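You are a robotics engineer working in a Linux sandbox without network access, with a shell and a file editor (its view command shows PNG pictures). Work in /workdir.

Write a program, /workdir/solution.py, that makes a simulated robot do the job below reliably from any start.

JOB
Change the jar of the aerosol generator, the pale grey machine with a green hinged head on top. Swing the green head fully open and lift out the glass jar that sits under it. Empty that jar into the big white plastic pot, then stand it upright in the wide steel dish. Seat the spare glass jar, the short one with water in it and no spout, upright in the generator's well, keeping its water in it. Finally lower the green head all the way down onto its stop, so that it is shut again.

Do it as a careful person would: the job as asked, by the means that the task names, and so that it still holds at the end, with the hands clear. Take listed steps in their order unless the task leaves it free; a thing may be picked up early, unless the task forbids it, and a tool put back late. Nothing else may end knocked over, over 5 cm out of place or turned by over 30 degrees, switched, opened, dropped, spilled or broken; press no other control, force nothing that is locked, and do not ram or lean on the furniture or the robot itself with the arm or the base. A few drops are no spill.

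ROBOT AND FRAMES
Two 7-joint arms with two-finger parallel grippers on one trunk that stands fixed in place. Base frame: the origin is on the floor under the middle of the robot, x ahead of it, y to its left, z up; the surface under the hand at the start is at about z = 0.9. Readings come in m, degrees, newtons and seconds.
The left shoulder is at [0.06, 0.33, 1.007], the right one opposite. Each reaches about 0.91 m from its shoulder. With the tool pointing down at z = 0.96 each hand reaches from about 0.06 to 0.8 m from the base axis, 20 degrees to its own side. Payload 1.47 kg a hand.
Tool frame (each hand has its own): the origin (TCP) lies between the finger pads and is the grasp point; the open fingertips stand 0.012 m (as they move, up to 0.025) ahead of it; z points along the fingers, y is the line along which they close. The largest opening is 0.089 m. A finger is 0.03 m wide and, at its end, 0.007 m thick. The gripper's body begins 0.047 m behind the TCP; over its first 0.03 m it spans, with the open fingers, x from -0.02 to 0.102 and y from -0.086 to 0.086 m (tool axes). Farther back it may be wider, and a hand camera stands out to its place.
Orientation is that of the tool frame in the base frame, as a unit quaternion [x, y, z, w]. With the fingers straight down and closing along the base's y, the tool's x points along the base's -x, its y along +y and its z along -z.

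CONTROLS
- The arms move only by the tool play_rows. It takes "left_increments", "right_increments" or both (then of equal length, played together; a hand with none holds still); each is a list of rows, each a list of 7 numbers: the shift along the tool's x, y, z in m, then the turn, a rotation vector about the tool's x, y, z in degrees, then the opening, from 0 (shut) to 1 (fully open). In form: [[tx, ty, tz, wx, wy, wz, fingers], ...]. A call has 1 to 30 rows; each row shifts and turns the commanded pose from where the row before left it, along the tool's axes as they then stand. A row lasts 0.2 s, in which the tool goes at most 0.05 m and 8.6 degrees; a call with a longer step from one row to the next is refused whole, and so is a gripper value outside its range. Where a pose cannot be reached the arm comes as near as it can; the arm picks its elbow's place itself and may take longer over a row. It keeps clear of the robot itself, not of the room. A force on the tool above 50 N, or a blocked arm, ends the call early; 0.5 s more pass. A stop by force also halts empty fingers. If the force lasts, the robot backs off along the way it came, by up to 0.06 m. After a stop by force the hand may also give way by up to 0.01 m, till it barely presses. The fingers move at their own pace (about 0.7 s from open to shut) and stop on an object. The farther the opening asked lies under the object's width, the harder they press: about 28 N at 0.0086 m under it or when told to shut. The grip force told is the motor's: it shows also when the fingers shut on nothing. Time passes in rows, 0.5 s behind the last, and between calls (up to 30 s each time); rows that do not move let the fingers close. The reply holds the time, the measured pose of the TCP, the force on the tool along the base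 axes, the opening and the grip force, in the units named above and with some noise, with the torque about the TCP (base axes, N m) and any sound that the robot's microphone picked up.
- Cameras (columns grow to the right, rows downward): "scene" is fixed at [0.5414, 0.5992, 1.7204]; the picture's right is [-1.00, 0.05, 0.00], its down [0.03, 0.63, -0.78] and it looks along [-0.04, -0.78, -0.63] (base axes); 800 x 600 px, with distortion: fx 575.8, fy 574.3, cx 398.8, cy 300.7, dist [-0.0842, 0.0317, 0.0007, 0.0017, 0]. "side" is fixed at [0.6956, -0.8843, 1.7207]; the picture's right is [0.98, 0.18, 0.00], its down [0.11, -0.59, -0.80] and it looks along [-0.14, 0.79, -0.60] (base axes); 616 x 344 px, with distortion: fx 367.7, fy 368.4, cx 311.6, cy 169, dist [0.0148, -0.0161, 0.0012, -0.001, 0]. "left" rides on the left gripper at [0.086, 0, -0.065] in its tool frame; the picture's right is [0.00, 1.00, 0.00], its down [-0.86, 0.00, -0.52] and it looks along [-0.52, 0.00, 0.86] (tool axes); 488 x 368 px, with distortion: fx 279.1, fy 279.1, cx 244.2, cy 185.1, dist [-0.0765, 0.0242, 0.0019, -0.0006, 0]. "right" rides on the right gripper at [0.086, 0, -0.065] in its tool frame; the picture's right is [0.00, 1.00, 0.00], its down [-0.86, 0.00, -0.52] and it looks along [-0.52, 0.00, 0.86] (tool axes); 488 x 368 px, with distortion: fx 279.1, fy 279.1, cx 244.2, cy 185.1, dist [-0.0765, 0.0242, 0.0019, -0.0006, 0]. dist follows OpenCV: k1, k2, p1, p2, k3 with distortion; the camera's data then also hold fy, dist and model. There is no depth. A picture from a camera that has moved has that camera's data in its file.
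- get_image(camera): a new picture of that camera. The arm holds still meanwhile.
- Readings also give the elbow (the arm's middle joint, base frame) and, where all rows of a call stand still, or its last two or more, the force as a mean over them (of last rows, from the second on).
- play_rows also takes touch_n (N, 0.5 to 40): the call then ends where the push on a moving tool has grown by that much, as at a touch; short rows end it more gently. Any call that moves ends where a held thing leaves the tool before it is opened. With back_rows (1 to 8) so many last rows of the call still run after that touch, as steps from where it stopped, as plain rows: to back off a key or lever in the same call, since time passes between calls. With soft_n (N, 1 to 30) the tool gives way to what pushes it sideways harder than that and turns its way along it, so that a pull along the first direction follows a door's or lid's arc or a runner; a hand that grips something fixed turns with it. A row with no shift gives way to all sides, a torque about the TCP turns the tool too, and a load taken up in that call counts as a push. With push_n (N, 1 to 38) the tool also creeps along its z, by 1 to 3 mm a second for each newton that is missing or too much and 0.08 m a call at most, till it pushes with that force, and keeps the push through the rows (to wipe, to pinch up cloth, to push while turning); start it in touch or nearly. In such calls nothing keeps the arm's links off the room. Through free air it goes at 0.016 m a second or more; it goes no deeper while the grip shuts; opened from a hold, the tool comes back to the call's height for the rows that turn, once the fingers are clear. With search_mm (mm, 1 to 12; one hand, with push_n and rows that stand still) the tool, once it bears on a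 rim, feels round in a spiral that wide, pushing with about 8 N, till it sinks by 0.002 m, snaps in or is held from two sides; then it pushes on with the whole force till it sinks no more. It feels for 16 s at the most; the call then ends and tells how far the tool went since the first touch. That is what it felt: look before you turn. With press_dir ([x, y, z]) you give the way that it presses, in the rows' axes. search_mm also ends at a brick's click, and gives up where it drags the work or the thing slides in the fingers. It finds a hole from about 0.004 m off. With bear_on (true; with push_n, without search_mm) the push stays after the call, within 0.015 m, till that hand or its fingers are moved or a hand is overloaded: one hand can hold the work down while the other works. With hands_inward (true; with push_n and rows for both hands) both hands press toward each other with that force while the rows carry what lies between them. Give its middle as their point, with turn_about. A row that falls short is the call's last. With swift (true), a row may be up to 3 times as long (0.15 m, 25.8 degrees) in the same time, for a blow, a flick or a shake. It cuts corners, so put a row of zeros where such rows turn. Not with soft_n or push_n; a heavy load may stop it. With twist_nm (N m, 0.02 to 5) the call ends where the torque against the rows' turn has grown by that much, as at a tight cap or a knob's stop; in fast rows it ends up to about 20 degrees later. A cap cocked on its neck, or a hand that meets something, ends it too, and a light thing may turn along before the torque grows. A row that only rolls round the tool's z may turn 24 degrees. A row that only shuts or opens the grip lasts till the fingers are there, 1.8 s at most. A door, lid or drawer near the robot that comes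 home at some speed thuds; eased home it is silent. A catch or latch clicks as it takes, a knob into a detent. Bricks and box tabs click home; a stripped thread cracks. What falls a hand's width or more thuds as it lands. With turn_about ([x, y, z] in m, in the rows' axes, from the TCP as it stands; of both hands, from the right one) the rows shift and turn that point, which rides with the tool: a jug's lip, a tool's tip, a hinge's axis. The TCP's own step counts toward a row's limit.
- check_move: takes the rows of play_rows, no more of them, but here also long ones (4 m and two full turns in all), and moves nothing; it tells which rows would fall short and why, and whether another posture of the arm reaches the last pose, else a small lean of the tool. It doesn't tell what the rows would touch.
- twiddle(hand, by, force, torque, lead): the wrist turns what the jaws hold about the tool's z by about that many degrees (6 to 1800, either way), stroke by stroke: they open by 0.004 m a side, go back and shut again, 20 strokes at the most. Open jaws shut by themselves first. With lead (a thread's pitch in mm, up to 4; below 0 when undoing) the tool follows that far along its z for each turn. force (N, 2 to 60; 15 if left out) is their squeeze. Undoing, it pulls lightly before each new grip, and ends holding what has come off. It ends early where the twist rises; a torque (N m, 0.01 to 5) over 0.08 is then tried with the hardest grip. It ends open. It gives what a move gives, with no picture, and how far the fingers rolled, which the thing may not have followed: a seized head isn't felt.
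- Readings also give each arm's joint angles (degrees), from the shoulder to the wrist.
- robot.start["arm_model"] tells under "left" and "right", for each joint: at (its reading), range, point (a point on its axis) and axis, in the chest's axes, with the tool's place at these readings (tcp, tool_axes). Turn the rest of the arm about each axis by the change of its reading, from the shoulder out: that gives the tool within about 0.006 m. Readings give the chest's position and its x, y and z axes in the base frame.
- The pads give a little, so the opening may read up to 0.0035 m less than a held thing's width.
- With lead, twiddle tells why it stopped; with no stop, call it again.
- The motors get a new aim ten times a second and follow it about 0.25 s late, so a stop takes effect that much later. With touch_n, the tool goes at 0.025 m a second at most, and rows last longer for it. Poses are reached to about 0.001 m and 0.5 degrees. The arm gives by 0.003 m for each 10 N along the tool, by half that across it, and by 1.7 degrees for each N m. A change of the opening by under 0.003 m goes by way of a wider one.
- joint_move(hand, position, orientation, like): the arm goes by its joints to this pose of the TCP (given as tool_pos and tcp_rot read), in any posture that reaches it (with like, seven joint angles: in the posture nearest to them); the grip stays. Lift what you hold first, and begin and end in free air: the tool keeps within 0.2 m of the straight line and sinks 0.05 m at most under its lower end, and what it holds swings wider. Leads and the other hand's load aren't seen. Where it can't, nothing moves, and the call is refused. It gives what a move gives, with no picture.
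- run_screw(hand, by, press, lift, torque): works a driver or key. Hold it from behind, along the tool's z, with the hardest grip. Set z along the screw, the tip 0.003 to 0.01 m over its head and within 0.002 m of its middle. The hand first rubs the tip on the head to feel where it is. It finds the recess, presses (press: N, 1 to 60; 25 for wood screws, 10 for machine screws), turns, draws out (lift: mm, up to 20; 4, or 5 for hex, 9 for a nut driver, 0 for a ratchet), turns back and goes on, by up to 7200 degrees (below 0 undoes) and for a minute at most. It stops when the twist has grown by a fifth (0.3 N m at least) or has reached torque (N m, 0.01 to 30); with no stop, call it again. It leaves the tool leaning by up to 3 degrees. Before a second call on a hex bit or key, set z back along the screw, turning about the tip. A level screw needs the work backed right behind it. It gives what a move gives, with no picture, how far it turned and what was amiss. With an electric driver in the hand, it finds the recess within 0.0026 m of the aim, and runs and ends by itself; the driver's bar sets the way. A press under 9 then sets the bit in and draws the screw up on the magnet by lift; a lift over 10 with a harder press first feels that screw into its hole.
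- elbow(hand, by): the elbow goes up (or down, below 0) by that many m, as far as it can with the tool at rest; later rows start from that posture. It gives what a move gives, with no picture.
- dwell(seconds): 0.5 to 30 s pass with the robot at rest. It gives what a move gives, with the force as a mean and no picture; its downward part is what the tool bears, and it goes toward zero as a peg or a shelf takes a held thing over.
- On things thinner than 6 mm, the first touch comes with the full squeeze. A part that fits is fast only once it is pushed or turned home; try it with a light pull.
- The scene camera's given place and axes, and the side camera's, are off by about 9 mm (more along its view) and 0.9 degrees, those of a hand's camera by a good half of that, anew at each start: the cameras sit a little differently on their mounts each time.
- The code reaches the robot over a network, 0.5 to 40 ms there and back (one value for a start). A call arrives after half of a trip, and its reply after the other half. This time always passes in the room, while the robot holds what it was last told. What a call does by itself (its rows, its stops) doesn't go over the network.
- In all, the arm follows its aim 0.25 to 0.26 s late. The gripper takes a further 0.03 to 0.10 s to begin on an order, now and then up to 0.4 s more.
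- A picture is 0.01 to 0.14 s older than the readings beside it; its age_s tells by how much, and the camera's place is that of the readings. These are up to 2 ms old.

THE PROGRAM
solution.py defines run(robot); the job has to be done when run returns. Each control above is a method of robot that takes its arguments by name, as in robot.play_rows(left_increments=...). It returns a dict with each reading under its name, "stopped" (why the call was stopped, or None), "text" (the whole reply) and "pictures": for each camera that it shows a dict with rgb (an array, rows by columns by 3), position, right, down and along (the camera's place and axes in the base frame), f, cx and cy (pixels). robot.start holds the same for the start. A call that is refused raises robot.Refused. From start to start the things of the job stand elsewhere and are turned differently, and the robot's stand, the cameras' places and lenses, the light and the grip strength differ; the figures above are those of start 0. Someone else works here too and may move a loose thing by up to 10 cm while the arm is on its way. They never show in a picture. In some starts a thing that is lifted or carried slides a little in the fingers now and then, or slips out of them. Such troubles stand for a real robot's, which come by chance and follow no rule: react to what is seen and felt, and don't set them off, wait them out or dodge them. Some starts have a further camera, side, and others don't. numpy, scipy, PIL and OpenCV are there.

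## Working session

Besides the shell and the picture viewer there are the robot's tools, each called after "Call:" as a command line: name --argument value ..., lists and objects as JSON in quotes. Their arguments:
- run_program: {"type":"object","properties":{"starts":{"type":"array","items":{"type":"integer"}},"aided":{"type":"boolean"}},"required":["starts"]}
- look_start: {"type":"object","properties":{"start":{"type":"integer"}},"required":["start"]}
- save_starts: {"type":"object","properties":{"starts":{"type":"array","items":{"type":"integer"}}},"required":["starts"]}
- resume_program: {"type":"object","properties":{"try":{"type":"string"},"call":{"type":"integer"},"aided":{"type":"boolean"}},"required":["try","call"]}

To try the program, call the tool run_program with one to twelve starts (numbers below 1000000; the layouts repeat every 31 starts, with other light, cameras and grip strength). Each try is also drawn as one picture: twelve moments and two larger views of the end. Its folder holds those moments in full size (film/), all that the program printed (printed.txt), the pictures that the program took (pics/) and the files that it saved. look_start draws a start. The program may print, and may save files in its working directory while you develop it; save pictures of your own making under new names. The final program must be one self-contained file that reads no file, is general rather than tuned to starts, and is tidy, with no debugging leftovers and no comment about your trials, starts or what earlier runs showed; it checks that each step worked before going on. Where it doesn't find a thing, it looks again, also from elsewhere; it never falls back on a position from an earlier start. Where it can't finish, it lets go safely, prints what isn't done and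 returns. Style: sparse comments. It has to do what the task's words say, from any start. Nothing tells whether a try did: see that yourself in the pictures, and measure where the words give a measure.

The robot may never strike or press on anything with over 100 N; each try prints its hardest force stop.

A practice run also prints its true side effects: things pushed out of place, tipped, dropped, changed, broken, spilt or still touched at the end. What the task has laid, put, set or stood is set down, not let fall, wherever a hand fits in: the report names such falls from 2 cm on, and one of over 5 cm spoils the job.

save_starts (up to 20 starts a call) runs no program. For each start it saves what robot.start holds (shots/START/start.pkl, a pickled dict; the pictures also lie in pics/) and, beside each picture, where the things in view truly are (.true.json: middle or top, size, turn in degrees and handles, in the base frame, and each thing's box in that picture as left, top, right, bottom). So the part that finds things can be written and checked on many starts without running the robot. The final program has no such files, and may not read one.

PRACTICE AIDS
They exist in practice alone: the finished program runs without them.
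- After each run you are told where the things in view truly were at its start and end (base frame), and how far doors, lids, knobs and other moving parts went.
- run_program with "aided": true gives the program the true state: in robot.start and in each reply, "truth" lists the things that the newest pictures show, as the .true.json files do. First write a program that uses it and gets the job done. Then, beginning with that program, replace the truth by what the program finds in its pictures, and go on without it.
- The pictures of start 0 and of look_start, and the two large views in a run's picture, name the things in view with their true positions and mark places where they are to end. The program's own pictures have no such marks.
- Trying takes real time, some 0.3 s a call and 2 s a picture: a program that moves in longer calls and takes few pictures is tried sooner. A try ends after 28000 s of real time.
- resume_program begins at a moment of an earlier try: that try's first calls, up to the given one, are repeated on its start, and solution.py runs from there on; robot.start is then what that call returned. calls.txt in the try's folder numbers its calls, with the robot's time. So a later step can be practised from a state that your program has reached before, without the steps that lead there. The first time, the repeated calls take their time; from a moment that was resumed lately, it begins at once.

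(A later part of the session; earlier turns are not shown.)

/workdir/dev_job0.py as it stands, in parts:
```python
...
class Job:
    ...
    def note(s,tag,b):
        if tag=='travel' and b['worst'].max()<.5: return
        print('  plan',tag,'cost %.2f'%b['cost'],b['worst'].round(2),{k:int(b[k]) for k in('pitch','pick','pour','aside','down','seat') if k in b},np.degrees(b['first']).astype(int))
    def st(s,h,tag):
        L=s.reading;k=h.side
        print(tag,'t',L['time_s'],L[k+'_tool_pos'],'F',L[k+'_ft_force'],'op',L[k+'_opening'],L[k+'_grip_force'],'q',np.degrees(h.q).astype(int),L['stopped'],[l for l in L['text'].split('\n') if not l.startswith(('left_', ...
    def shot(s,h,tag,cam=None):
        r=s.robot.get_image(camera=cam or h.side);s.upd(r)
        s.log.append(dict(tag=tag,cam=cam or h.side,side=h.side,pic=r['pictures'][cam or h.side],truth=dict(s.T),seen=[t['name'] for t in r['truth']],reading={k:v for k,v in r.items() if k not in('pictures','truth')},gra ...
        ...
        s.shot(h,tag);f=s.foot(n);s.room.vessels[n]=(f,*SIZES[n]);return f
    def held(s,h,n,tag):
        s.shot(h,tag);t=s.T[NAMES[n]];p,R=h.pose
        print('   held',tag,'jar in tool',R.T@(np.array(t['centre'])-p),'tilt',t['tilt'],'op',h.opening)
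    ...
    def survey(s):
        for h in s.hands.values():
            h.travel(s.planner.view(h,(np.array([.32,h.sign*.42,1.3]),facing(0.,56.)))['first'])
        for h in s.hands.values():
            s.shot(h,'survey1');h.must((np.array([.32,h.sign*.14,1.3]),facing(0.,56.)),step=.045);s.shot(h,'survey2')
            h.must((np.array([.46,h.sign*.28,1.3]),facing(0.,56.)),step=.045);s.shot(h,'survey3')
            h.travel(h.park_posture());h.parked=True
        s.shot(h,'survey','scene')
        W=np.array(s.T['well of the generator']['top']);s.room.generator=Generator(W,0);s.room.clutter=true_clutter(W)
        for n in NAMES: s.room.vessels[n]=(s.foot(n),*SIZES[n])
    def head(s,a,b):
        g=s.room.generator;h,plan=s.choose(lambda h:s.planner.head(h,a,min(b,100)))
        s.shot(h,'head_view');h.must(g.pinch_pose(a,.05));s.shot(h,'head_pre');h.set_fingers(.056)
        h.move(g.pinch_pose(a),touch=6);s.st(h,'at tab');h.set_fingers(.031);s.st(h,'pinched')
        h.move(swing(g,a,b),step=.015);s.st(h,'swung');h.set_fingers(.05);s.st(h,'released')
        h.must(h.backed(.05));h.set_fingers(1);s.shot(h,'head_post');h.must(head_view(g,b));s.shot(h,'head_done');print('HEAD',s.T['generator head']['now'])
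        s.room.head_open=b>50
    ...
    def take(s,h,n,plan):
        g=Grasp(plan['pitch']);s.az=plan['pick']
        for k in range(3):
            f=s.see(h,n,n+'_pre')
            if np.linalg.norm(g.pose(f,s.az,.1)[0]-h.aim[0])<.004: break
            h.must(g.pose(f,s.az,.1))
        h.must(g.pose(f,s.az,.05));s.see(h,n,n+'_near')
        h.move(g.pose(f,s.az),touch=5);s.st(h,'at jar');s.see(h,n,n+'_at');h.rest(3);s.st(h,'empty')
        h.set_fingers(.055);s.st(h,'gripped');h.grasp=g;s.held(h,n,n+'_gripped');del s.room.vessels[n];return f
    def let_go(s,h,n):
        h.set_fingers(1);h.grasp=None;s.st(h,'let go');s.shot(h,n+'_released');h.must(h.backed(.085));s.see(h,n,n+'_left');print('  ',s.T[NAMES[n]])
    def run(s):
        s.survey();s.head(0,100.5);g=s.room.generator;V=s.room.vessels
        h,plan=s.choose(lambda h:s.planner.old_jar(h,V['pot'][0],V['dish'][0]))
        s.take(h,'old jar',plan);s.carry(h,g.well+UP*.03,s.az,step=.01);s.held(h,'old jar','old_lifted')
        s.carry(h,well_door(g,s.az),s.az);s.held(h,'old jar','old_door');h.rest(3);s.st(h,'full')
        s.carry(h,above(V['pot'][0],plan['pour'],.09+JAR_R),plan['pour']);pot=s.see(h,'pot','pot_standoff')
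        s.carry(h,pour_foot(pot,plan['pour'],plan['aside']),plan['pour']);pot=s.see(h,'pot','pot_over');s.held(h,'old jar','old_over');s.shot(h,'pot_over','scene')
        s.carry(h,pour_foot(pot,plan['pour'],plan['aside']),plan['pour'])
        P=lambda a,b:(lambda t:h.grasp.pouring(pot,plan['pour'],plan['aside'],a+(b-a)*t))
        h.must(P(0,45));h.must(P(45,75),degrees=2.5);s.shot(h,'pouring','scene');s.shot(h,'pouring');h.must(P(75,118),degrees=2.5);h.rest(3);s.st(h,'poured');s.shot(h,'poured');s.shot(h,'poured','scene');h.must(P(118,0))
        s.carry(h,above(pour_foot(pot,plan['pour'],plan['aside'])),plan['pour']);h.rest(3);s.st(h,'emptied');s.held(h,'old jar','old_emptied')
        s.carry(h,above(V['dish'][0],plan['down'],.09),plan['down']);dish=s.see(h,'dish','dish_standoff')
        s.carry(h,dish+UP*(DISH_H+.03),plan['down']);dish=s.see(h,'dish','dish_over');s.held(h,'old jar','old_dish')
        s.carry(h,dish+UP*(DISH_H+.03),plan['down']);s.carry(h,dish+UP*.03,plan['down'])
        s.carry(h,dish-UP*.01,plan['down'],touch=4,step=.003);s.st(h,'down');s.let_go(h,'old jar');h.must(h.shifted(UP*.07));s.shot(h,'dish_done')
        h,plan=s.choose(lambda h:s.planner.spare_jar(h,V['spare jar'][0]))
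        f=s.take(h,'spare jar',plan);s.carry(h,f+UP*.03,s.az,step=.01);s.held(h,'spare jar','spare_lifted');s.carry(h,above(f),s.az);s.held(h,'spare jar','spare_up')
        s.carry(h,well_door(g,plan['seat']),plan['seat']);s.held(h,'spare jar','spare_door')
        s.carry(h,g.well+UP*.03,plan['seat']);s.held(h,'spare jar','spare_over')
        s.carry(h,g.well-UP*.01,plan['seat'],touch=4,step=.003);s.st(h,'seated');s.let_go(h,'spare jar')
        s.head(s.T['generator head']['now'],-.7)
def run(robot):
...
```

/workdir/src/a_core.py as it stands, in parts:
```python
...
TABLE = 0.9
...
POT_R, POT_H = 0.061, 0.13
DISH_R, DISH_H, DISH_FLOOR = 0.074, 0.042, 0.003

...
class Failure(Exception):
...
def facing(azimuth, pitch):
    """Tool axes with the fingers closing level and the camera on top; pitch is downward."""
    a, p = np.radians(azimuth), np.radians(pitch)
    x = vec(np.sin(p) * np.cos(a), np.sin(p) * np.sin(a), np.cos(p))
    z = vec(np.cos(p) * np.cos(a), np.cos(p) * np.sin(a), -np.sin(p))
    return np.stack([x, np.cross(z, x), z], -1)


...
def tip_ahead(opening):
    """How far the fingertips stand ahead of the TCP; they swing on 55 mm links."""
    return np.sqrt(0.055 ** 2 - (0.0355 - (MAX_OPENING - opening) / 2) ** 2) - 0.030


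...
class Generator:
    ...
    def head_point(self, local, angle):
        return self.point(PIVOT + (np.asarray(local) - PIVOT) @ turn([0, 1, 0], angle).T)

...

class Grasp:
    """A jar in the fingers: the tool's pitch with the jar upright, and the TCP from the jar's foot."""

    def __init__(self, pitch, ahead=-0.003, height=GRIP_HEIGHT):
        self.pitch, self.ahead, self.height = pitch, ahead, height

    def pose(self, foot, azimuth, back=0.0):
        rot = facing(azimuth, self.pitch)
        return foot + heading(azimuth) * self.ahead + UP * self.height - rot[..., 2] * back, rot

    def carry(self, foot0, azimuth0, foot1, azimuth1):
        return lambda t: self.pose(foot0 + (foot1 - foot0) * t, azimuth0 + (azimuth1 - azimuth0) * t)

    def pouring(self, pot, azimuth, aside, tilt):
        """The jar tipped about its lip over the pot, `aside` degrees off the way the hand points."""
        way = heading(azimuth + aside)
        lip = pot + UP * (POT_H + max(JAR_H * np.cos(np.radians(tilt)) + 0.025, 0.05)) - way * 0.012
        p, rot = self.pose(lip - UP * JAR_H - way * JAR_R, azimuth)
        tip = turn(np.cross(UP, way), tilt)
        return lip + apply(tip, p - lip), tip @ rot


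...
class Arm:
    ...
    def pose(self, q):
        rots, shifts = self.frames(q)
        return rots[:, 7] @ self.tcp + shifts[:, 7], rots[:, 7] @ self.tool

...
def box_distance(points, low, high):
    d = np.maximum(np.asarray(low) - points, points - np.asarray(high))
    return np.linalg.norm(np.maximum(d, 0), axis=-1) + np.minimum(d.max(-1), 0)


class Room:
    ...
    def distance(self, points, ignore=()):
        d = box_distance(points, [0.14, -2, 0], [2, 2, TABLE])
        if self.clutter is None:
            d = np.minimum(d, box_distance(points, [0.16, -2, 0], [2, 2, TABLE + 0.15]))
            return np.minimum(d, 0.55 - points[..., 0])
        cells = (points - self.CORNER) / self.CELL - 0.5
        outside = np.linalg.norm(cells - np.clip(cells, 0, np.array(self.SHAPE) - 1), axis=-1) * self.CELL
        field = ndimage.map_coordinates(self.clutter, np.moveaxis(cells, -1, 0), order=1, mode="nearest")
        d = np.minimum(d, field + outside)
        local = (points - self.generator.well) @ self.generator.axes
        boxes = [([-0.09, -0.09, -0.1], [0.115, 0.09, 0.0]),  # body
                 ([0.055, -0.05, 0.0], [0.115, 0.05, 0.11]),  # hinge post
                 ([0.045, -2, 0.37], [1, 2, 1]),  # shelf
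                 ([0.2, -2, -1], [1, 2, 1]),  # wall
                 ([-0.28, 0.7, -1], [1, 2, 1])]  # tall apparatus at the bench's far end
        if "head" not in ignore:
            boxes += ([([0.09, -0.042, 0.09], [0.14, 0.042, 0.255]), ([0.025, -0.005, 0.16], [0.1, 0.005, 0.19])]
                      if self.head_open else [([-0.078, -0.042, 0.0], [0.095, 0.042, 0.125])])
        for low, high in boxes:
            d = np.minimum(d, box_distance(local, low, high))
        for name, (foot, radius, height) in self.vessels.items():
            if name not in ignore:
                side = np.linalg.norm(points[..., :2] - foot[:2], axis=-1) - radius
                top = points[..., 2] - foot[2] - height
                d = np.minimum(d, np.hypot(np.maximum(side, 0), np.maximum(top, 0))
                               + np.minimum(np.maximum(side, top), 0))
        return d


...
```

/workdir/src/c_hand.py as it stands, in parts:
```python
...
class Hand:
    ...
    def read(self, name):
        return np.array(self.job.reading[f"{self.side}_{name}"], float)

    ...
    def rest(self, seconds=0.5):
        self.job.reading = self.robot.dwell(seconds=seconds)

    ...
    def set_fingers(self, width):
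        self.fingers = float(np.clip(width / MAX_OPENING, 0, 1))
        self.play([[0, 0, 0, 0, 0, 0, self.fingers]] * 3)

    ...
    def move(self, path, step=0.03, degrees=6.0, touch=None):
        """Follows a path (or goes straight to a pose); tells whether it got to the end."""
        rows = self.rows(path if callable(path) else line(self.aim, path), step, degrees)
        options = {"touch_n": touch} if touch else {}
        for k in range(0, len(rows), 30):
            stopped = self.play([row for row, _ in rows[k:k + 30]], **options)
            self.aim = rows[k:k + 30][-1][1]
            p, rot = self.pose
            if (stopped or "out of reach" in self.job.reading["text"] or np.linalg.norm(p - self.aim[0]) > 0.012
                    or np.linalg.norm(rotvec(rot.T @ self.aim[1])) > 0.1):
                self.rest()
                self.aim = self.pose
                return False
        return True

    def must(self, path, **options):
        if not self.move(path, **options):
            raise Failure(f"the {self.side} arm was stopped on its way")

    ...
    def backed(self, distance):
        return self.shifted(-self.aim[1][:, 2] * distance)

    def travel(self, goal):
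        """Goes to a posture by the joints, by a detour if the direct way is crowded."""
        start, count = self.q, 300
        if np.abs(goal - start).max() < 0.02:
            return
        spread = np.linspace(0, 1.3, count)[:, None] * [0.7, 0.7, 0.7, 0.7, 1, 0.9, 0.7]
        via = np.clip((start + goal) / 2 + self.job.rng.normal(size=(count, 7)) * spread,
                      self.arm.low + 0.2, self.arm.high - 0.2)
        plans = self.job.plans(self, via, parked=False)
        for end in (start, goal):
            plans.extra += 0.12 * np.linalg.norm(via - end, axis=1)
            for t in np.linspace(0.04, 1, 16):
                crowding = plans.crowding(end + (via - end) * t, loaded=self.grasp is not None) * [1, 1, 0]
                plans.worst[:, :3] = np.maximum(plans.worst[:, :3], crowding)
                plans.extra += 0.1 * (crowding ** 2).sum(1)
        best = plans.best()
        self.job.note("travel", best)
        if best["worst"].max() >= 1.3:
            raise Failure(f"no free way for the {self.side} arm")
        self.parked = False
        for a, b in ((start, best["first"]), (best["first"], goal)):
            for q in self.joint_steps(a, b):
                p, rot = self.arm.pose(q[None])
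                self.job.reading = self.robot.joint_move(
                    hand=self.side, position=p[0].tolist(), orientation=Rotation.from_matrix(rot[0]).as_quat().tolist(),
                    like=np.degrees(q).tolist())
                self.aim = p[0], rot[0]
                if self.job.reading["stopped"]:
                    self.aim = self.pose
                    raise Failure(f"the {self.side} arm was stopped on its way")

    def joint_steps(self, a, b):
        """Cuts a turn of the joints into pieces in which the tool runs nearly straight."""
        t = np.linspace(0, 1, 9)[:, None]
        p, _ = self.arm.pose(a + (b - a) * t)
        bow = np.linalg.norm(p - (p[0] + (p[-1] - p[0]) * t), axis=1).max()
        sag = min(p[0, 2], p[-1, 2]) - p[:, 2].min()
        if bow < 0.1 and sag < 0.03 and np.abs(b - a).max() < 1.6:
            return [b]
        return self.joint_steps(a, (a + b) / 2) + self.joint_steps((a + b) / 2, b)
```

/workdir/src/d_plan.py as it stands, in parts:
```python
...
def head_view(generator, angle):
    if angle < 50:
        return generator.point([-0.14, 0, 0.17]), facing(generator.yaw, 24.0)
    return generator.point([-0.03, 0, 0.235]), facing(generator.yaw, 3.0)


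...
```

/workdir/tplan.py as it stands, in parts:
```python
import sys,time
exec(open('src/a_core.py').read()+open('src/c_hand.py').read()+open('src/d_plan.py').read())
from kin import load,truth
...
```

View /workdir/view/t.png

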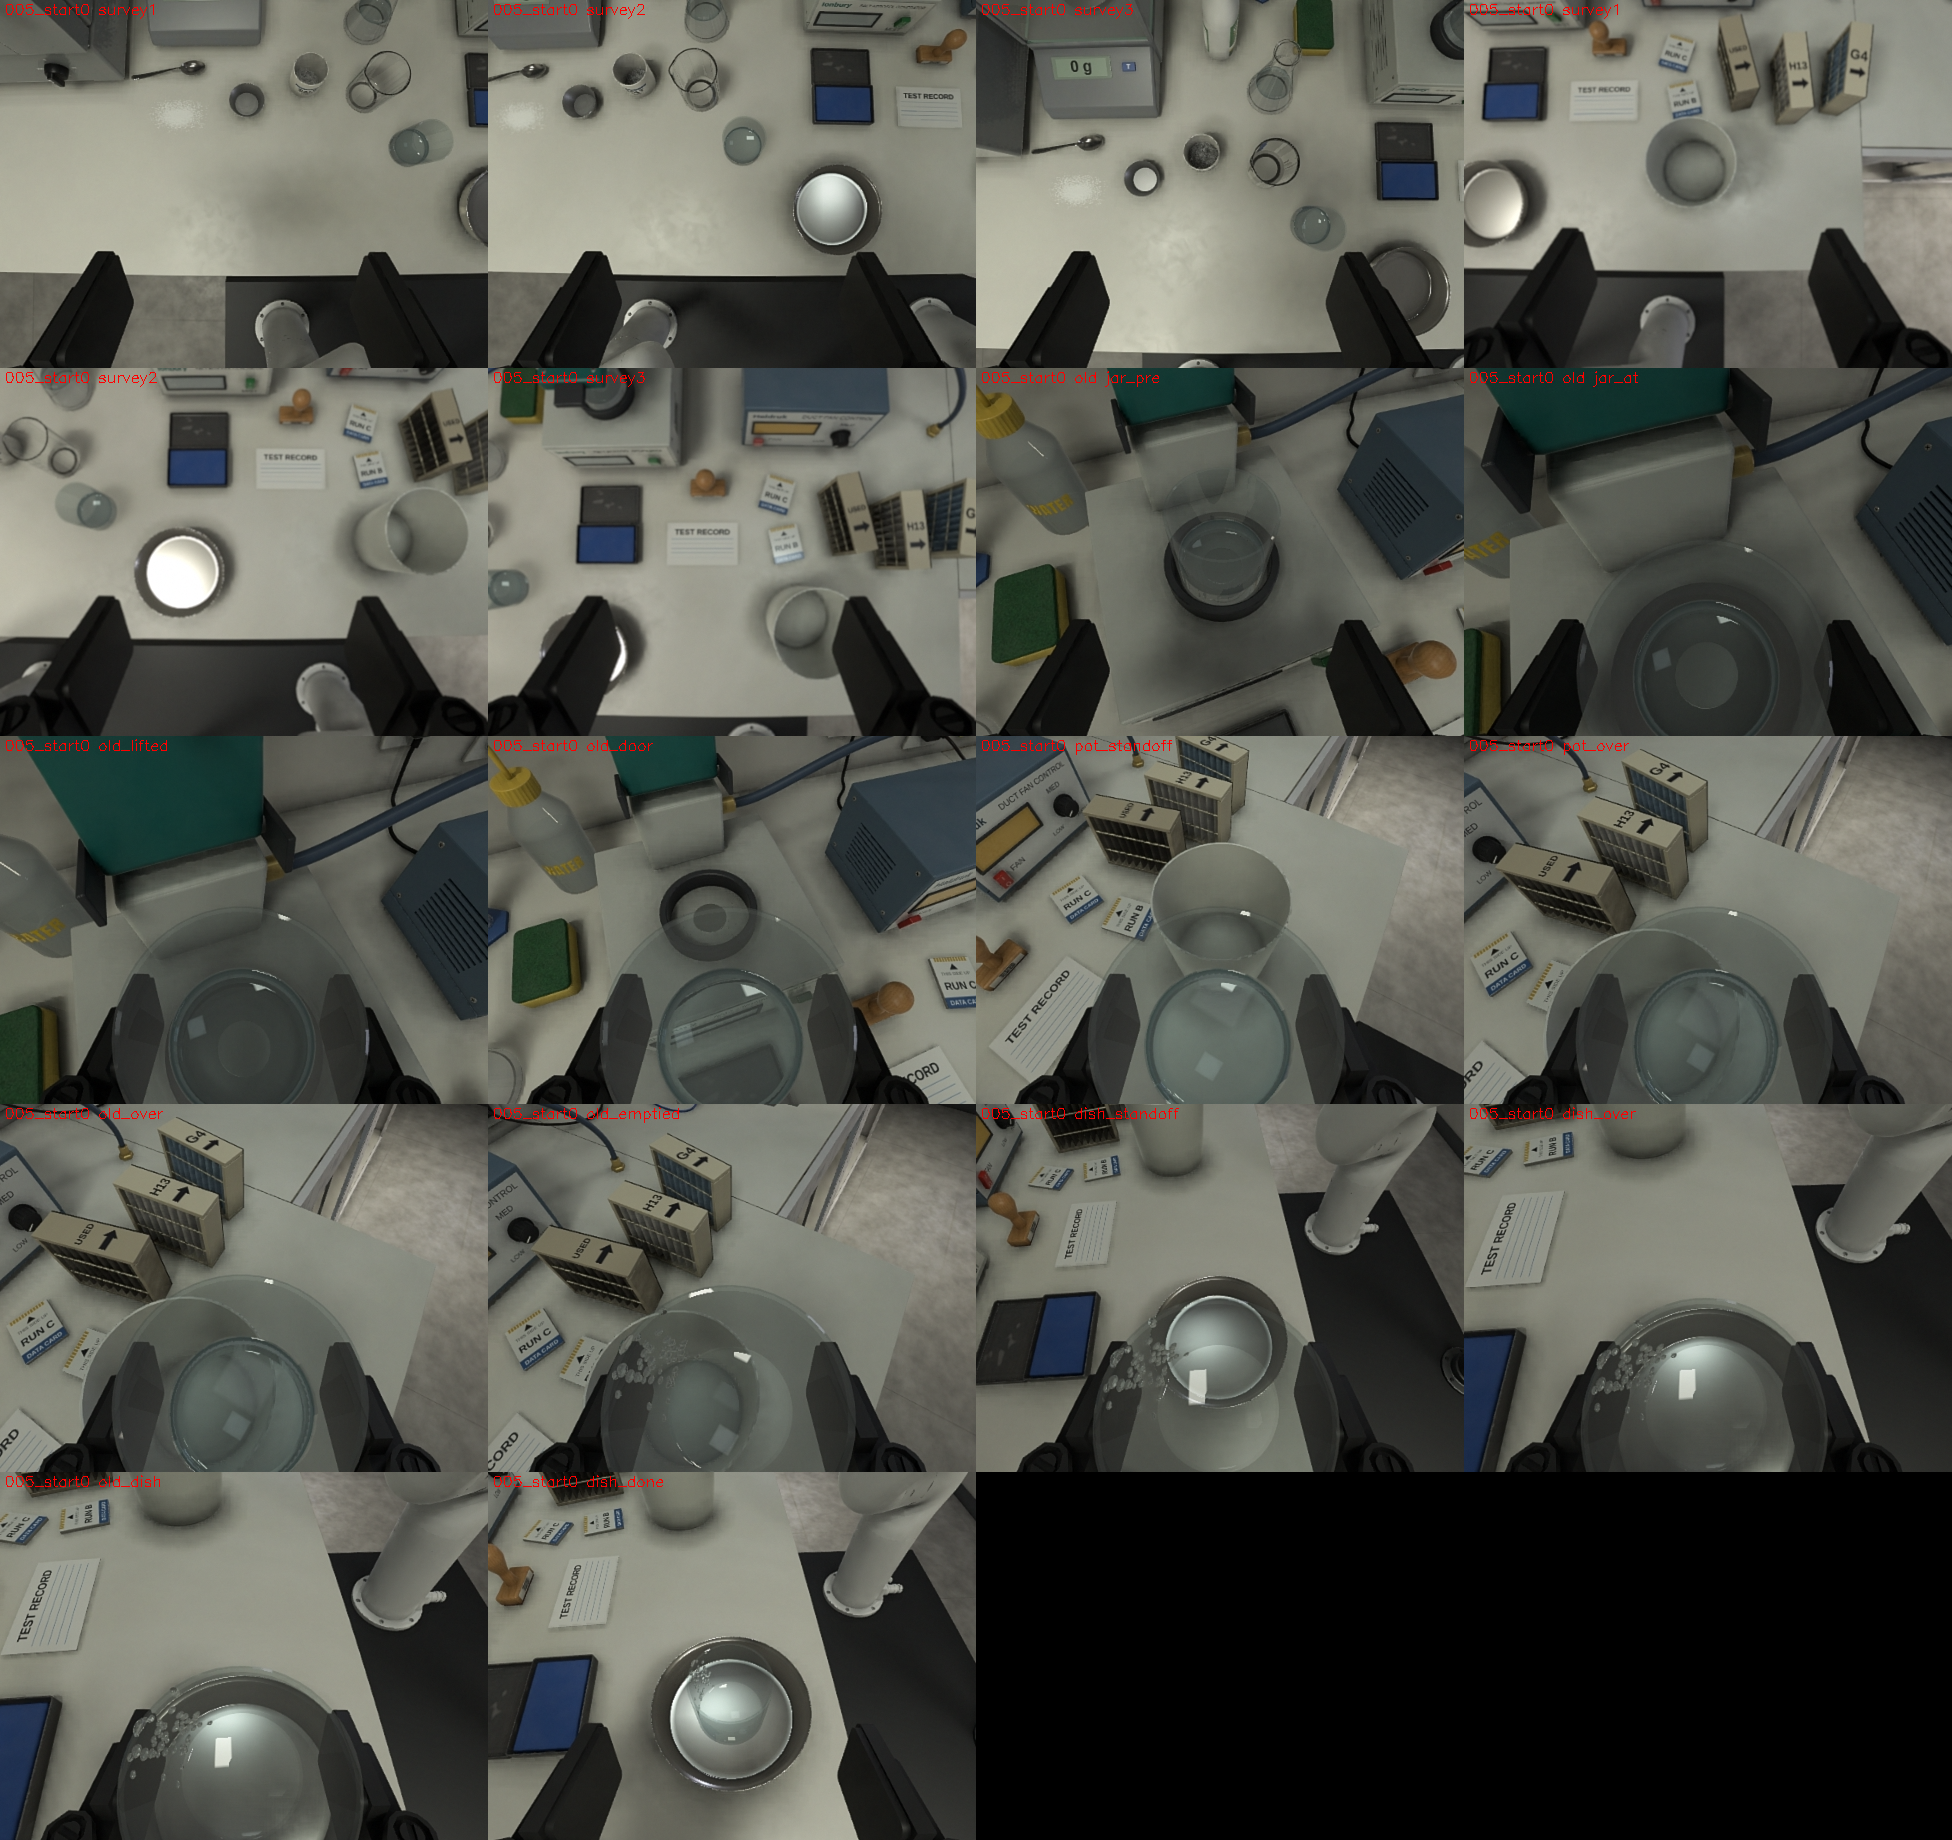

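```bash
cd /workdir && python3 - <<'E'
s=open('src/a_core.py').read()
s=s.replace("DISH_R, DISH_H, DISH_FLOOR = 0.074, 0.042, 0.003","DISH_R, DISH_H, DISH_FLOOR = 0.074, 0.042, 0.014")
s=s.replace("""            d = np.minimum(d, box_distance(points, [0.16, -2, 0], [2, 2, TABLE + 0.15]))
            return np.minimum(d, 0.55 - points[..., 0])""","""            d = np.minimum(d, box_distance(points, [0.16, -2, 0], [2, 2, TABLE + 0.15]))
            d = np.minimum(d, box_distance(points, [0.5, 0.45, 0], [2, 2, 2]))
            return np.minimum(d, 0.68 - points[..., 0])""")
s=s.replace("""

class Grasp:""","""
    def press_pose(self, angle, opening, gap):
        \"\"\"Shut fingertips `gap` off the tab, on the side from which they push the head on.\"\"\"
        if opening:
            rot, tip = facing(self.yaw, -5.0), self.head_point([-0.063, 0, 0.09 - gap], angle)
        else:
            rot = facing(self.yaw, 25.0)
            tip = self.head_point([-0.06, 0, 0.098 + gap], angle) + 0.015 * rot[:, 0]
        return tip - rot[:, 2] * tip_ahead(0.0), rot


class Grasp:""")
open('src/a_core.py','w').write(s)
s=open('src/c_hand.py').read()
a=s.index("    def travel(");b=s.index("    def joint_steps")
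s=s[:a]+'''    def travel(self, goal):
        """Goes to a posture by the joints, by a detour if the direct way is crowded or refused."""
        for attempt in range(6):
            start = self.q
            if np.abs(goal - start).max() < 0.02:
                return
            via = self.detour(start, goal, 0.15 * attempt)
            self.parked = False
            try:
                for q in self.joint_steps(start, via) + self.joint_steps(via, goal):
                    self.joint_move(q)
                return
            except self.robot.Refused as e:
                print("REFUSED", e, np.degrees(self.q).round(1).tolist(), np.degrees(q).round(1).tolist())
                continue
        raise Failure(f"no way found for the {self.side} arm")

    def detour(self, start, goal, least):
        count = 300
        spread = np.linspace(least, 1.3, count)[:, None] * [0.7, 0.7, 0.7, 0.7, 1, 0.9, 0.7]
        via = np.clip((start + goal) / 2 + self.job.rng.normal(size=(count, 7)) * spread,
                      self.arm.low + 0.2, self.arm.high - 0.2)
        plans = self.job.plans(self, via, parked=False)
        for end in (start, goal):
            plans.extra += 0.12 * np.linalg.norm(via - end, axis=1)
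            for t in np.linspace(0.04, 1, 16):
                crowding = plans.crowding(end + (via - end) * t, loaded=self.grasp is not None) * [1, 1, 0]
                plans.worst[:, :3] = np.maximum(plans.worst[:, :3], crowding)
                plans.extra += 0.1 * (crowding ** 2).sum(1)
        best = plans.best()
        self.job.note("travel", best)
        if best["worst"].max() >= 1.3:
            raise Failure(f"no free way for the {self.side} arm")
        return best["first"]

    def joint_move(self, q):
        p, rot = self.arm.pose(q[None])
        self.job.reading = self.robot.joint_move(
            hand=self.side, position=p[0].tolist(), orientation=Rotation.from_matrix(rot[0]).as_quat().tolist(),
            like=np.degrees(q).tolist())
        self.aim = p[0], rot[0]
        if np.abs(self.q - q).max() > 0.03: print("JM DIFF", np.degrees(q).round(), np.degrees(self.q).round())
        if self.job.reading["stopped"]:
            self.aim = self.pose
            raise Failure(f"the {self.side} arm was stopped on its way")

'''+s[b:]
s=s.replace("""                self.rest()
                self.aim = self.pose
                return False""","""                print("  STOP", stopped, [l for l in self.job.reading["text"].split("\\n") if "reach" in l], p - self.aim[0], self.read("ft_force"))
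                self.rest()
                self.aim = self.pose
                return False""")
open('src/c_hand.py','w').write(s)
s=open('dev_job0.py').read()
s=s.replace("np.array([.32,h.sign*.42,1.3]),facing(0.,56.)","np.array([.33,h.sign*.38,1.3]),facing(0.,48.)").replace("np.array([.32,h.sign*.14,1.3]),facing(0.,56.)","np.array([.33,h.sign*.12,1.3]),facing(0.,48.)").replace("np.array([.46,h.sign*.28,1.3]),facing(0.,56.)","np.array([.5,h.sign*.25,1.3]),facing(0.,48.)")
s=s.replace("h.must(h.backed(.05));h.set_fingers(1);s.shot(h,'head_post');h.must(head_view(g,b));","""s.shot(h,'head_rel','side');print('HEAD rel',s.T['generator head']['now']);h.must(h.backed(.04));h.set_fingers(0);o=b>50;b=100*o
        h.must(g.press_pose(b,o,.022));s.shot(h,'head_push');print('HEAD back',s.T['generator head']['now'])
        h.must(g.press_pose(b,o,.012));h.move(g.press_pose(b,o,-.004),touch=5,step=.002);s.st(h,'pressed');h.must(g.press_pose(b,o,.02));h.must(h.backed(.02));h.set_fingers(1);h.must(head_view(g,b));""")
s=s.replace("s.shot(h,'pouring','scene');s.shot(h,'pouring');","").replace("s.shot(h,'poured','scene');","").replace("s.held(h,'old jar','old_over');s.shot(h,'pot_over','scene')","s.held(h,'old jar','old_over',0)").replace("s.held(h,'old jar','old_dish')","s.held(h,'old jar','old_dish',0)")
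s=s.replace("def held(s,h,n,tag):\n        s.shot(h,tag);t=","def held(s,h,n,tag,new=1):\n        new and s.shot(h,tag);t=").replace(";h.rest(3);s.st(h,'empty')","").replace("s.held(h,n,n+'_gripped');","").replace(";s.shot(h,n+'_released')","")
s=s.replace("s.head(0,100.5)","s.head(0,99)").replace("['now'],-.7)","['now'],.5)")
open('dev_job0.py','w').write(s)
E
cat src/a_core.py src/c_hand.py src/d_plan.py dev_job0.py > solution.py
```

```text
(no output)
```

Call:
run_program --starts '[27,13,22,12]' --aided true

```text
start 27: the program crashed; ended at 121 s after 80 calls; force stops 0; side effects: jar is still touched; picture: runs/006_start27/film.png
truly, at the start (base frame, m): generator head middle [0.824, 0.11, 1.091], turned to -0.0 degrees (shut 0.0, open 100.0); generator jar middle [0.805, 0.11, 1.039], turned -90.0 degrees; waste water pot middle [0.454, -0.123, 0.965], turned 97.0 degrees; steel parts dish middle [0.359, 0.063, 0.921], turned 164.0 degrees; spare jar middle [0.465, 0.301, 0.939], turned -19.0 degrees; well of the generator top [0.805, 0.11, 1.0], turned -90.0 degrees; absolute filter middle [0.595, -0.36, 0.95], turned -86.0 degrees; clogged filter middle [0.62, -0.27, 0.95], turned -77.0 degrees; coarse filter middle [0.615, -0.455, 0.95], turned -99.0 degrees; memory card middle [0.58, -0.18, 0.902], turned -78.0 degrees
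truly, at the end (base frame, m): generator head middle [0.907, 0.11, 1.159], turned to 100.0 degrees (shut 0.0, open 100.0); generator jar middle [0.357, 0.063, 1.0], turned 127.0 degrees; waste water pot middle [0.454, -0.123, 0.965], turned 97.0 degrees; steel parts dish middle [0.359, 0.063, 0.921], turned 164.0 degrees; spare jar middle [0.465, 0.301, 0.939], turned -19.0 degrees; well of the generator top [0.805, 0.11, 1.0], turned -90.0 degrees; test record card middle [0.58, -0.03, 0.901], turned -90.0 degrees; ink pad middle [0.615, 0.14, 0.908], turned -90.0 degrees; memory card middle [0.58, -0.18, 0.902], turned -78.0 degrees; rubber stamp middle [0.68, -0.04, 0.939], turned -90.0 degrees; top drawer middle [0.527, -0.15, 0.777], slid to 0.0 (shut 0.0, open 0.475); generator switch middle [0.714, 0.046, 0.951], turned to -12.0 degrees (shut -12.0, open 12.0); memory card middle [0.67, -0.165, 0.902], turned -107.0 degrees; beaker middle [0.6, 0.4, 0.947], turned -90.0 degrees; clogged filter middle [0.62, -0.27, 0.95], turned -77.0 degrees; fan switch middle [0.754, -0.128, 0.936], turned to -12.0 degrees (shut -12.0, open 12.0)
truly, parts that move: generator head turns from 0 (shut) to 100 (open) degrees: -0 at the start, -0 to 100 on the way, 100 at the end; cleaner spray trigger turns from 0 (shut) to 20 (open) degrees: -0 at the start, -0 to -0 on the way, -0 at the end; fan speed dial turns from -120 (shut) to 120 (open) degrees: -120 at the start, -120 to -120 on the way, -120 at the end; lab balance side door slides from 0 (shut) to 108 (open) mm: 0 at the start, 0 to 0 on the way, 0 at the end; lab balance tare button slides from 0 (shut) to 2 (open) mm: -0 at the start, -0 to -0 on the way, -0 at the end; generator switch turns from -12 (shut) to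 12 (open) degrees: -12 at the start, -12 to -12 on the way, -12 at the end; fan switch turns from -12 (shut) to 12 (open) degrees: -12 at the start, -12 to -12 on the way, -12 at the end; top drawer slides from 0 (shut) to 475 (open) mm: 0 at the start, 0 to 0 on the way, 0 at the end
e commanded pose now lies on the row's line, as far along as the tool got [] [-0.0149 -0.0001  0.0037] [-0.9  1.1  0.3]
pressed t 57.4 [0.8852, 0.1101, 1.2404] F [0.2, -0.5, 0.1] op 0.0 18.3 q [-139  -61  115   52    6   -8   46] None []
HEAD 100.0
  plan left cost 0.20 [0. 0. 0. 0.] {'pitch': 31, 'pick': 4, 'pour': -107, 'aside': -36, 'down': -133} [-104  -23  117  103  -24   12   52]
JM DIFF [-105.  -24.  118.  104.  -25.   12.   52.] [-103.  -25.  115.  104.  -21.   12.   50.]
at jar t 72.4 [0.8026, 0.1096, 1.0523] F [-0.3, 0.2, -0.5] op 0.089 0.0 q [-128  -38  135   87   -9    9   41] None []
gripped t 74.0 [0.8027, 0.1094, 1.0523] F [0.4, -0.5, 0.7] op 0.0678 23.8 q [-128  -38  135   87   -9    9   41] None []
   held old_lifted jar in tool [-0.0094 -0.0001  0.0095] tilt 0 op 0.0678
   held old_door jar in tool [-0.009  -0.0004  0.009 ] tilt 0 op 0.0678
full t 81.5 [0.6813, 0.1051, 1.1268] F [0.4, 0.7, -1.7] op 0.0678 24.1 q [-87 -18 103 109 -29  15  55] None []
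   held old_over jar in tool [-0.0096  0.0002  0.0089] tilt 0 op 0.0678
poured t 103.8 [0.4675, -0.1103, 1.1247] F [0.3, -0.4, -1.1] op 0.0678 24.3 q [ -6  14  79 109 -88  73 -38] None []
emptied t 113.1 [0.4917, -0.0924, 1.1276] F [0.9, -0.1, -1.1] op 0.0666 23.8 q [-31  70 104  94 -28  58 -48] None []
   held old_emptied jar in tool [-0.0103  0.0005  0.0072] tilt 0 op 0.0666
   held old_dish jar in tool [-0.0108 -0.0003  0.0074] tilt 0 op 0.0666
  STOP stopped in row 2 (left hand): the arm was blocked (forearm on something outside); the commanded pose is now the measured one [] [-0.0039 -0.0015  0.0303] [ 0.5 -0.1 -1. ]
Traceback (most recent call last):
  File "solution.py", line 730, in run
    try: j.run()
         ~~~~~^^
  File "solution.py", line 720, in run
    s.carry(h,dish+UP*(DISH_H+.03),plan['down']);s.carry(h,dish+UP*.03,plan['down'])
                                                 ~~~~~~~^^^^^^^^^^^^^^^^^^^^^^^^^^^^
  File "solution.py", line 695, in carry
    return (h.move if 'touch' in k else h.must)(g.carry(f0,a0,foot,az),**k)
           ~~~~~~~~~~~~~~~~~~~~~~~~~~~~~~~~~~~~^^^^^^^^^^^^^^^^^^^^^^^^^^^^
  File "solution.py", line 429, in must
    raise Failure(f"the {self.side} arm was stopped on its way")
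<run_path>.Failure: the left arm was stopped on its way

start 13: the program crashed; ended at 129 s after 79 calls; force stops 0; side effects: jar is still touched; picture: runs/006_start13/film.png
truly, at the start (base frame, m): generator head middle [0.724, 0.11, 1.091], turned to -0.0 degrees (shut 0.0, open 100.0); generator jar middle [0.705, 0.11, 1.039], turned -90.0 degrees; waste water pot middle [0.23, -0.03, 0.965], turned 102.0 degrees; steel parts dish middle [0.225, 0.299, 0.921], turned -90.0 degrees; spare jar middle [0.318, 0.125, 0.939], turned -122.0 degrees; well of the generator top [0.705, 0.11, 1.0], turned -90.0 degrees; absolute filter middle [0.495, -0.36, 0.95], turned -86.0 degrees; clogged filter middle [0.52, -0.27, 0.95], turned -77.0 degrees; coarse filter middle [0.515, -0.455, 0.95], turned -99.0 degrees; memory card middle [0.48, -0.18, 0.902], turned -78.0 degrees; fan speed dial middle [0.648, -0.262, 0.962], turned to -120.0 degrees (shut -120.0, open 120.0); memory card middle [0.57, -0.165, 0.902], turned -107.0 degrees
truly, at the end (base frame, m): generator head middle [0.807, 0.11, 1.159], turned to 100.0 degrees (shut 0.0, open 100.0); generator jar middle [0.234, 0.288, 1.026], turned 37.0 degrees; waste water pot middle [0.23, -0.03, 0.965], turned 102.0 degrees; steel parts dish middle [0.225, 0.299, 0.921], turned -90.0 degrees; spare jar middle [0.318, 0.125, 0.939], turned -122.0 degrees; well of the generator top [0.705, 0.11, 1.0], turned -90.0 degrees; beaker middle [0.5, 0.4, 0.947], turned -90.0 degrees; ink pad middle [0.515, 0.14, 0.908], turned -90.0 degrees; salt pot middle [0.52, 0.51, 0.93], turned -90.0 degrees; test record card middle [0.48, -0.03, 0.901], turned -90.0 degrees; flask of salt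 water middle [0.64, 0.39, 0.972], turned -90.0 degrees; weighing dish middle [0.48, 0.615, 0.912], turned -90.0 degrees
truly, parts that move: generator head turns from 0 (shut) to 100 (open) degrees: -0 at the start, -0 to 100 on the way, 100 at the end; fan speed dial turns from -120 (shut) to 120 (open) degrees: -120 at the start, -120 to -120 on the way, -120 at the end; cleaner spray trigger turns from 0 (shut) to 20 (open) degrees: -0 at the start, -0 to -0 on the way, -0 at the end; generator switch turns from -12 (shut) to 12 (open) degrees: -12 at the start, -12 to -12 on the way, -12 at the end; fan switch turns from -12 (shut) to 12 (open) degrees: -12 at the start, -12 to -12 on the way, -12 at the end; lab balance tare button slides from 0 (shut) to 2 (open) mm: -0 at the start, -0 to -0 on the way, -0 at the end; lab balance side door slides from 0 (shut) to 108 (open) mm: 0 at the start, 0 to 0 on the way, 0 at the end; lab oven heat dial turns from 0 (shut) to 270 (open) degrees: 0 at the start, 0 to 0 on the way, 0 at the end
he commanded pose now lies on the row's line, as far along as the tool got [] [-0.0151 -0.0008  0.0028] [-0.3  0.1 -0.6]
pressed t 55.8 [0.785, 0.1093, 1.2398] F [-0.4, 0.2, 0.5] op 0.0 16.3 q [   2   21   20   82 -132   29  126] None []
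HEAD 100.0
  plan right cost 0.39 [0.   0.2  0.   0.05] {'pitch': 32, 'pick': 5, 'pour': 110, 'aside': -65, 'down': 135} [-77 -43 102  97  16  21  31]
JM DIFF [-16.  -6.  15. 100. -88.  48.  90.] [ -8.  -6.   9. 100. -88.  49.  90.]
JM DIFF [-73. -34.  51.  91.   8.  68.  16.] [-21. -16.  25.  90. -27.  73.  38.]
at jar t 82.2 [0.7022, 0.1089, 1.0509] F [-0.2, 0.2, 0.1] op 0.089 0.1 q [-98 -52 117  81  21  18  29] None []
gripped t 83.5 [0.7022, 0.1088, 1.0511] F [-0.1, 0.0, -0.2] op 0.0676 21.9 q [-99 -52 117  81  21  18  29] None []
   held old_lifted jar in tool [-0.0084  0.0001  0.0086] tilt 0 op 0.0676
   held old_door jar in tool [-0.0083  0.0001  0.0091] tilt 0 op 0.0676
full t 91.0 [0.5841, 0.1028, 1.127] F [-0.1, -0.7, -1.8] op 0.0676 21.5 q [-68 -43  95 100  16  24  32] None []
   held old_over jar in tool [-0.0079 -0.0001  0.0092] tilt 0 op 0.0676
poured t 113.3 [0.2179, -0.0443, 1.1226] F [-0.3, 0.0, -0.5] op 0.0676 21.9 q [ 52  12 -27 105  52 139 -13] None []
emptied t 122.7 [0.1988, -0.0656, 1.126] F [-0.6, -0.1, -1.4] op 0.0666 21.9 q [ 52 -58 -19 151  40  68 -81] None []
   held old_emptied jar in tool [-0.0092 -0.0002  0.0079] tilt 0 op 0.0666
  STOP None ['right hand out of reach, approached as far as the arm can: row 7 (row 7: the arm would meet the other arm; short by 0.013 m and 0.0 degrees)'] [ 0.0081 -0.0098  0.0141] [ 0.5 -0.6 -0.8]
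Traceback (most recent call last):
  File "solution.py", line 730, in run
    try: j.run()
         ~~~~~^^
  File "solution.py", line 719, in run
    s.carry(h,dish+UP*(DISH_H+.03),plan['down']);dish=s.see(h,'dish','dish_over');s.held(h,'old jar','old_dish',0)
    ~~~~~~~^^^^^^^^^^^^^^^^^^^^^^^^^^^^^^^^^^^^^
  File "solution.py", line 695, in carry
    return (h.move if 'touch' in k else h.must)(g.carry(f0,a0,foot,az),**k)
           ~~~~~~~~~~~~~~~~~~~~~~~~~~~~~~~~~~~~^^^^^^^^^^^^^^^^^^^^^^^^^^^^
  File "solution.py", line 429, in must
    raise Failure(f"the {self.side} arm was stopped on its way")
<run_path>.Failure: the right arm was stopped on its way

start 22: the program crashed; ended at 19 s after 13 calls; force stops 1, the hardest at 54 N; side effects: oven door was changed; oven door is still touched; picture: runs/006_start22/film.png
truly, at the start (base frame, m): generator head middle [0.724, -0.34, 1.091], turned to -0.0 degrees (shut 0.0, open 100.0); generator jar middle [0.705, -0.34, 1.039], turned -90.0 degrees; waste water pot middle [0.329, -0.556, 0.965], turned -162.0 degrees; steel parts dish middle [0.323, -0.278, 0.921], turned 117.0 degrees; spare jar middle [0.254, -0.056, 0.939], turned 53.0 degrees; well of the generator top [0.705, -0.34, 1.0], turned -90.0 degrees; lab oven heat dial middle [0.509, 0.475, 0.972], turned to 0.0 degrees (shut 0.0, open 270.0); lab oven door middle [0.527, 0.631, 1.255], turned to 0.0 degrees (shut 0.0, open 110.0); stirring spoon middle [0.54, 0.31, 0.907], turned -83.0 degrees; weighing dish middle [0.48, 0.165, 0.912], turned -90.0 degrees
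truly, at the end (base frame, m): generator head middle [0.724, -0.34, 1.091], turned to -0.0 degrees (shut 0.0, open 100.0); generator jar middle [0.705, -0.34, 1.039], turned -90.0 degrees; waste water pot middle [0.329, -0.556, 0.965], turned -162.0 degrees; steel parts dish middle [0.323, -0.278, 0.921], turned 117.0 degrees; spare jar middle [0.254, -0.056, 0.939], turned 53.0 degrees; well of the generator top [0.705, -0.34, 1.0], turned -90.0 degrees; lab oven door middle [0.491, 0.634, 1.255], turned to 8.4 degrees (shut 0.0, open 110.0); lab oven heat dial middle [0.509, 0.475, 0.972], turned to 0.0 degrees (shut 0.0, open 270.0); ink pad middle [0.515, -0.31, 0.908], turned -90.0 degrees; test record card middle [0.48, -0.48, 0.901], turned -90.0 degrees
truly, parts that move: generator head turns from 0 (shut) to 100 (open) degrees: -0 at the start, -0 to -0 on the way, -0 at the end; lab oven heat dial turns from 0 (shut) to 270 (open) degrees: 0 at the start, 0 to 0 on the way, 0 at the end; lab oven door turns from 0 (shut) to 110 (open) degrees: 0 at the start, 0 to 8.4 on the way, 8.4 at the end; cleaner spray trigger turns from 0 (shut) to 20 (open) degrees: -0 at the start, -0 to -0 on the way, -0 at the end; lab balance side door slides from 0 (shut) to 108 (open) mm: 0 at the start, 0 to 0 on the way, 0 at the end; lab balance tare button slides from 0 (shut) to 2 (open) mm: -0 at the start, -0 to -0 on the way, -0 at the end
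  plan travel cost 13.09 [1.03 0.   0.   0.  ] {} [ -41  -53  -12   80    0   85 -122]
JM DIFF [   4.  -45.  -19.   90.   -8.  100. -140.] [   6.  -46.  -19.   90.   -9.  100. -139.]
JM DIFF [-32. -55.  -6. 100.   7.  82. -71.] [-30. -55.  -6. 100.   5.  82. -70.]
JM DIFF [  6. -58.  -8. 120.  -6.  76.  -2.] [-53. -58.   7. 118.  35.  87. -38.]
JM DIFF [-51. -33.  16.  94.   9.  88.  -1.] [-47. -33.  15.  94.   7.  88.  -0.]
JM DIFF [-70. -25.   0.  85.   0. 115.   0.] [-48. -33.  14.  93.   7.  92.  -2.]
Traceback (most recent call last):
  File "solution.py", line 730, in run
    try: j.run()
         ~~~~~^^
  File "solution.py", line 708, in run
    s.survey();s.head(0,99);g=s.room.generator;V=s.room.vessels
    ~~~~~~~~^^
  File "solution.py", line 680, in survey
    h.travel(h.park_posture());h.parked=True
    ~~~~~~~~^^^^^^^^^^^^^^^^^^
  File "solution.py", line 447, in travel
    self.joint_move(q)
    ~~~~~~~~~~~~~~~^^^
  File "solution.py", line 481, in joint_move
    raise Failure(f"the {self.side} arm was stopped on its way")
<run_path>.Failure: the left arm was stopped on its way

start 12: the program ran to its end; ended at 189 s after 131 calls; force stops 0; side effects: none; picture: runs/006_start12/film.png
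truly, at the start (base frame, m): generator head middle [0.824, 0.16, 1.091], turned to -0.0 degrees (shut 0.0, open 100.0); generator jar middle [0.805, 0.16, 1.039], turned -90.0 degrees; waste water pot middle [0.338, -0.129, 0.965], turned 99.0 degrees; steel parts dish middle [0.348, 0.171, 0.921], turned 157.0 degrees; spare jar middle [0.576, 0.358, 0.939], turned 94.0 degrees; well of the generator top [0.805, 0.16, 1.0], turned -90.0 degrees; absolute filter middle [0.595, -0.31, 0.95], turned -86.0 degrees; coarse filter middle [0.615, -0.405, 0.95], turned -99.0 degrees; clogged filter middle [0.62, -0.22, 0.95], turned -77.0 degrees
truly, at the end (base frame, m): generator head middle [0.907, 0.16, 1.159], turned to 99.9 degrees (shut 0.0, open 100.0); generator jar middle [0.348, 0.172, 0.953], turned 151.0 degrees; waste water pot middle [0.338, -0.129, 0.965], turned 99.0 degrees; steel parts dish middle [0.348, 0.171, 0.921], turned 157.0 degrees; spare jar middle [0.805, 0.16, 1.039], turned 56.0 degrees; well of the generator top [0.805, 0.16, 1.0], turned -90.0 degrees; generator switch middle [0.714, 0.096, 0.951], turned to -12.0 degrees (shut -12.0, open 12.0); aerosol generator middle [0.825, 0.16, 0.988], turned -90.0 degrees; ink pad middle [0.615, 0.19, 0.908], turned -90.0 degrees; rubber stamp middle [0.68, 0.01, 0.939], turned -90.0 degrees; test record card middle [0.58, 0.02, 0.901], turned -90.0 degrees; fan switch middle [0.754, -0.078, 0.936], turned to -12.0 degrees (shut -12.0, open 12.0); flask of salt water middle [0.74, 0.44, 0.972], turned -90.0 degrees; beaker middle [0.6, 0.45, 0.947], turned -90.0 degrees; sponge middle [0.86, 0.36, 0.916]; memory card middle [0.67, -0.115, 0.902], turned -107.0 degrees
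truly, parts that move: generator head turns from 0 (shut) to 100 (open) degrees: -0 at the start, -0 to 100 on the way, 99.9 at the end; generator switch turns from -12 (shut) to 12 (open) degrees: -12 at the start, -12 to -12 on the way, -12 at the end; fan speed dial turns from -120 (shut) to 120 (open) degrees: -120 at the start, -120 to -120 on the way, -120 at the end; cleaner spray trigger turns from 0 (shut) to 20 (open) degrees: -0 at the start, -0 to -0 on the way, -0 at the end; lab balance side door slides from 0 (shut) to 108 (open) mm: 0 at the start, 0 to 0 on the way, 0 at the end; lab balance tare button slides from 0 (shut) to 2 (open) mm: -0 at the start, -0 to -0 on the way, -0 at the end; fan switch turns from -12 (shut) to 12 (open) degrees: -12 at the start, -12 to -12 on the way, -12 at the end
4, 0.993]}
  plan left cost 0.19 [0. 0. 0. 0.] {'pitch': 31, 'pick': 62, 'seat': 23} [ 19   0  10 124 -62  74 121]
JM DIFF [  7.  -1.   3. 117. -11.  90.  -8.] [  4.  -1.   6. 117. -11.  90.  -8.]
JM DIFF [ 13.  -0.   7. 121. -37.  82.  57.] [  9.   0.  11. 120. -37.  82.  57.]
JM DIFF [ 19.   1.  11. 124. -62.  74. 122.] [ 14.   1.  16. 124. -63.  74. 122.]
at jar t 140.1 [0.5741, 0.3558, 0.9517] F [0.5, 1.2, 0.0] op 0.0884 0.1 q [  7   6   9 126 -72  63 125] None []
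gripped t 141.7 [0.5741, 0.3558, 0.9517] F [-0.1, 0.3, -0.5] op 0.0671 27.6 q [  7   6   9 126 -72  63 125] None []
   held spare_lifted jar in tool [-0.0087 -0.0005  0.009 ] tilt 0 op 0.0671
   held spare_up jar in tool [-0.0091 -0.0002  0.0085] tilt 0 op 0.0671
   held spare_door jar in tool [-0.0085 -0.0002  0.0093] tilt 0 op 0.0671
   held spare_over jar in tool [-0.0095  0.0001  0.009 ] tilt 0 op 0.0671
  STOP stopped in row 15 (left hand): the force on the tool changed by as much as was asked; the commanded pose now lies on the row's line, as far along as the tool got [] [0.0002 0.0007 0.0099] [0.3 0.3 0.7]
seated t 155.6 [0.8025, 0.1595, 1.0519] F [-0.3, -0.2, 0.9] op 0.0671 28.0 q [ 15  32   6  78 -69  42  87] None []
let go t 156.9 [0.8026, 0.1595, 1.0519] F [0.5, 0.3, -0.4] op 0.089 0.0 q [ 15  32   6  78 -69  42  87] None []
   MOVED spare jar [0.805, 0.16, 1.069] [0.805, 0.16, 1.039] 0 t 158.7
   {'name': 'spare jar', 'centre': [0.805, 0.16, 1.039], 'size': [0.068, 0.068, 0.079], 'yaw': 56.0, 'tilt': 0, 'foot_top_z': [1.0, 1.079]}
  plan left cost 0.14 [0. 0. 0. 0.] {} [ 67  36 -72  98  -8 -19  42]
JM DIFF [ 67.  37. -72.  98.  -8. -19.  42.] [ 67.  36. -71.  98.  -7. -19.  40.]
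  STOP stopped in row 2 (left hand): the force on the tool changed by as much as was asked; the commanded pose now lies on the row's line, as far along as the tool got [] [-0.0175 -0.001  -0.0016] [-1.3  0.3  0.5]
at tab t 169.1 [0.8876, 0.159, 1.2405] F [-1.0, -0.7, 0.6] op 0.0555 0.1 q [ 37  57 -59  58   0 -14  46] None []
pinched t 170.6 [0.8873, 0.1606, 1.2411] F [-0.4, 1.6, 2.7] op 0.0312 1.0 q [ 37  58 -60  58   1 -14  46] None []
swung t 175.6 [0.7159, 0.1616, 1.0999] F [-0.9, -0.6, 0.7] op 0.031 0.3 q [ 79  37 -74 120  -1 -27  37] None []
released t 176.9 [0.7159, 0.1616, 1.0999] F [0.1, 0.1, 0.6] op 0.05 0.1 q [ 79  37 -74 120  -1 -27  37] None []
HEAD rel 99.9
HEAD back 99.9
pressed t 184.9 [0.7286, 0.1613, 1.1185] F [-0.2, -0.3, 0.4] op 0.0 20.7 q [ 74  23 -66 111  -6  -4  29] None []
HEAD 99.9
```

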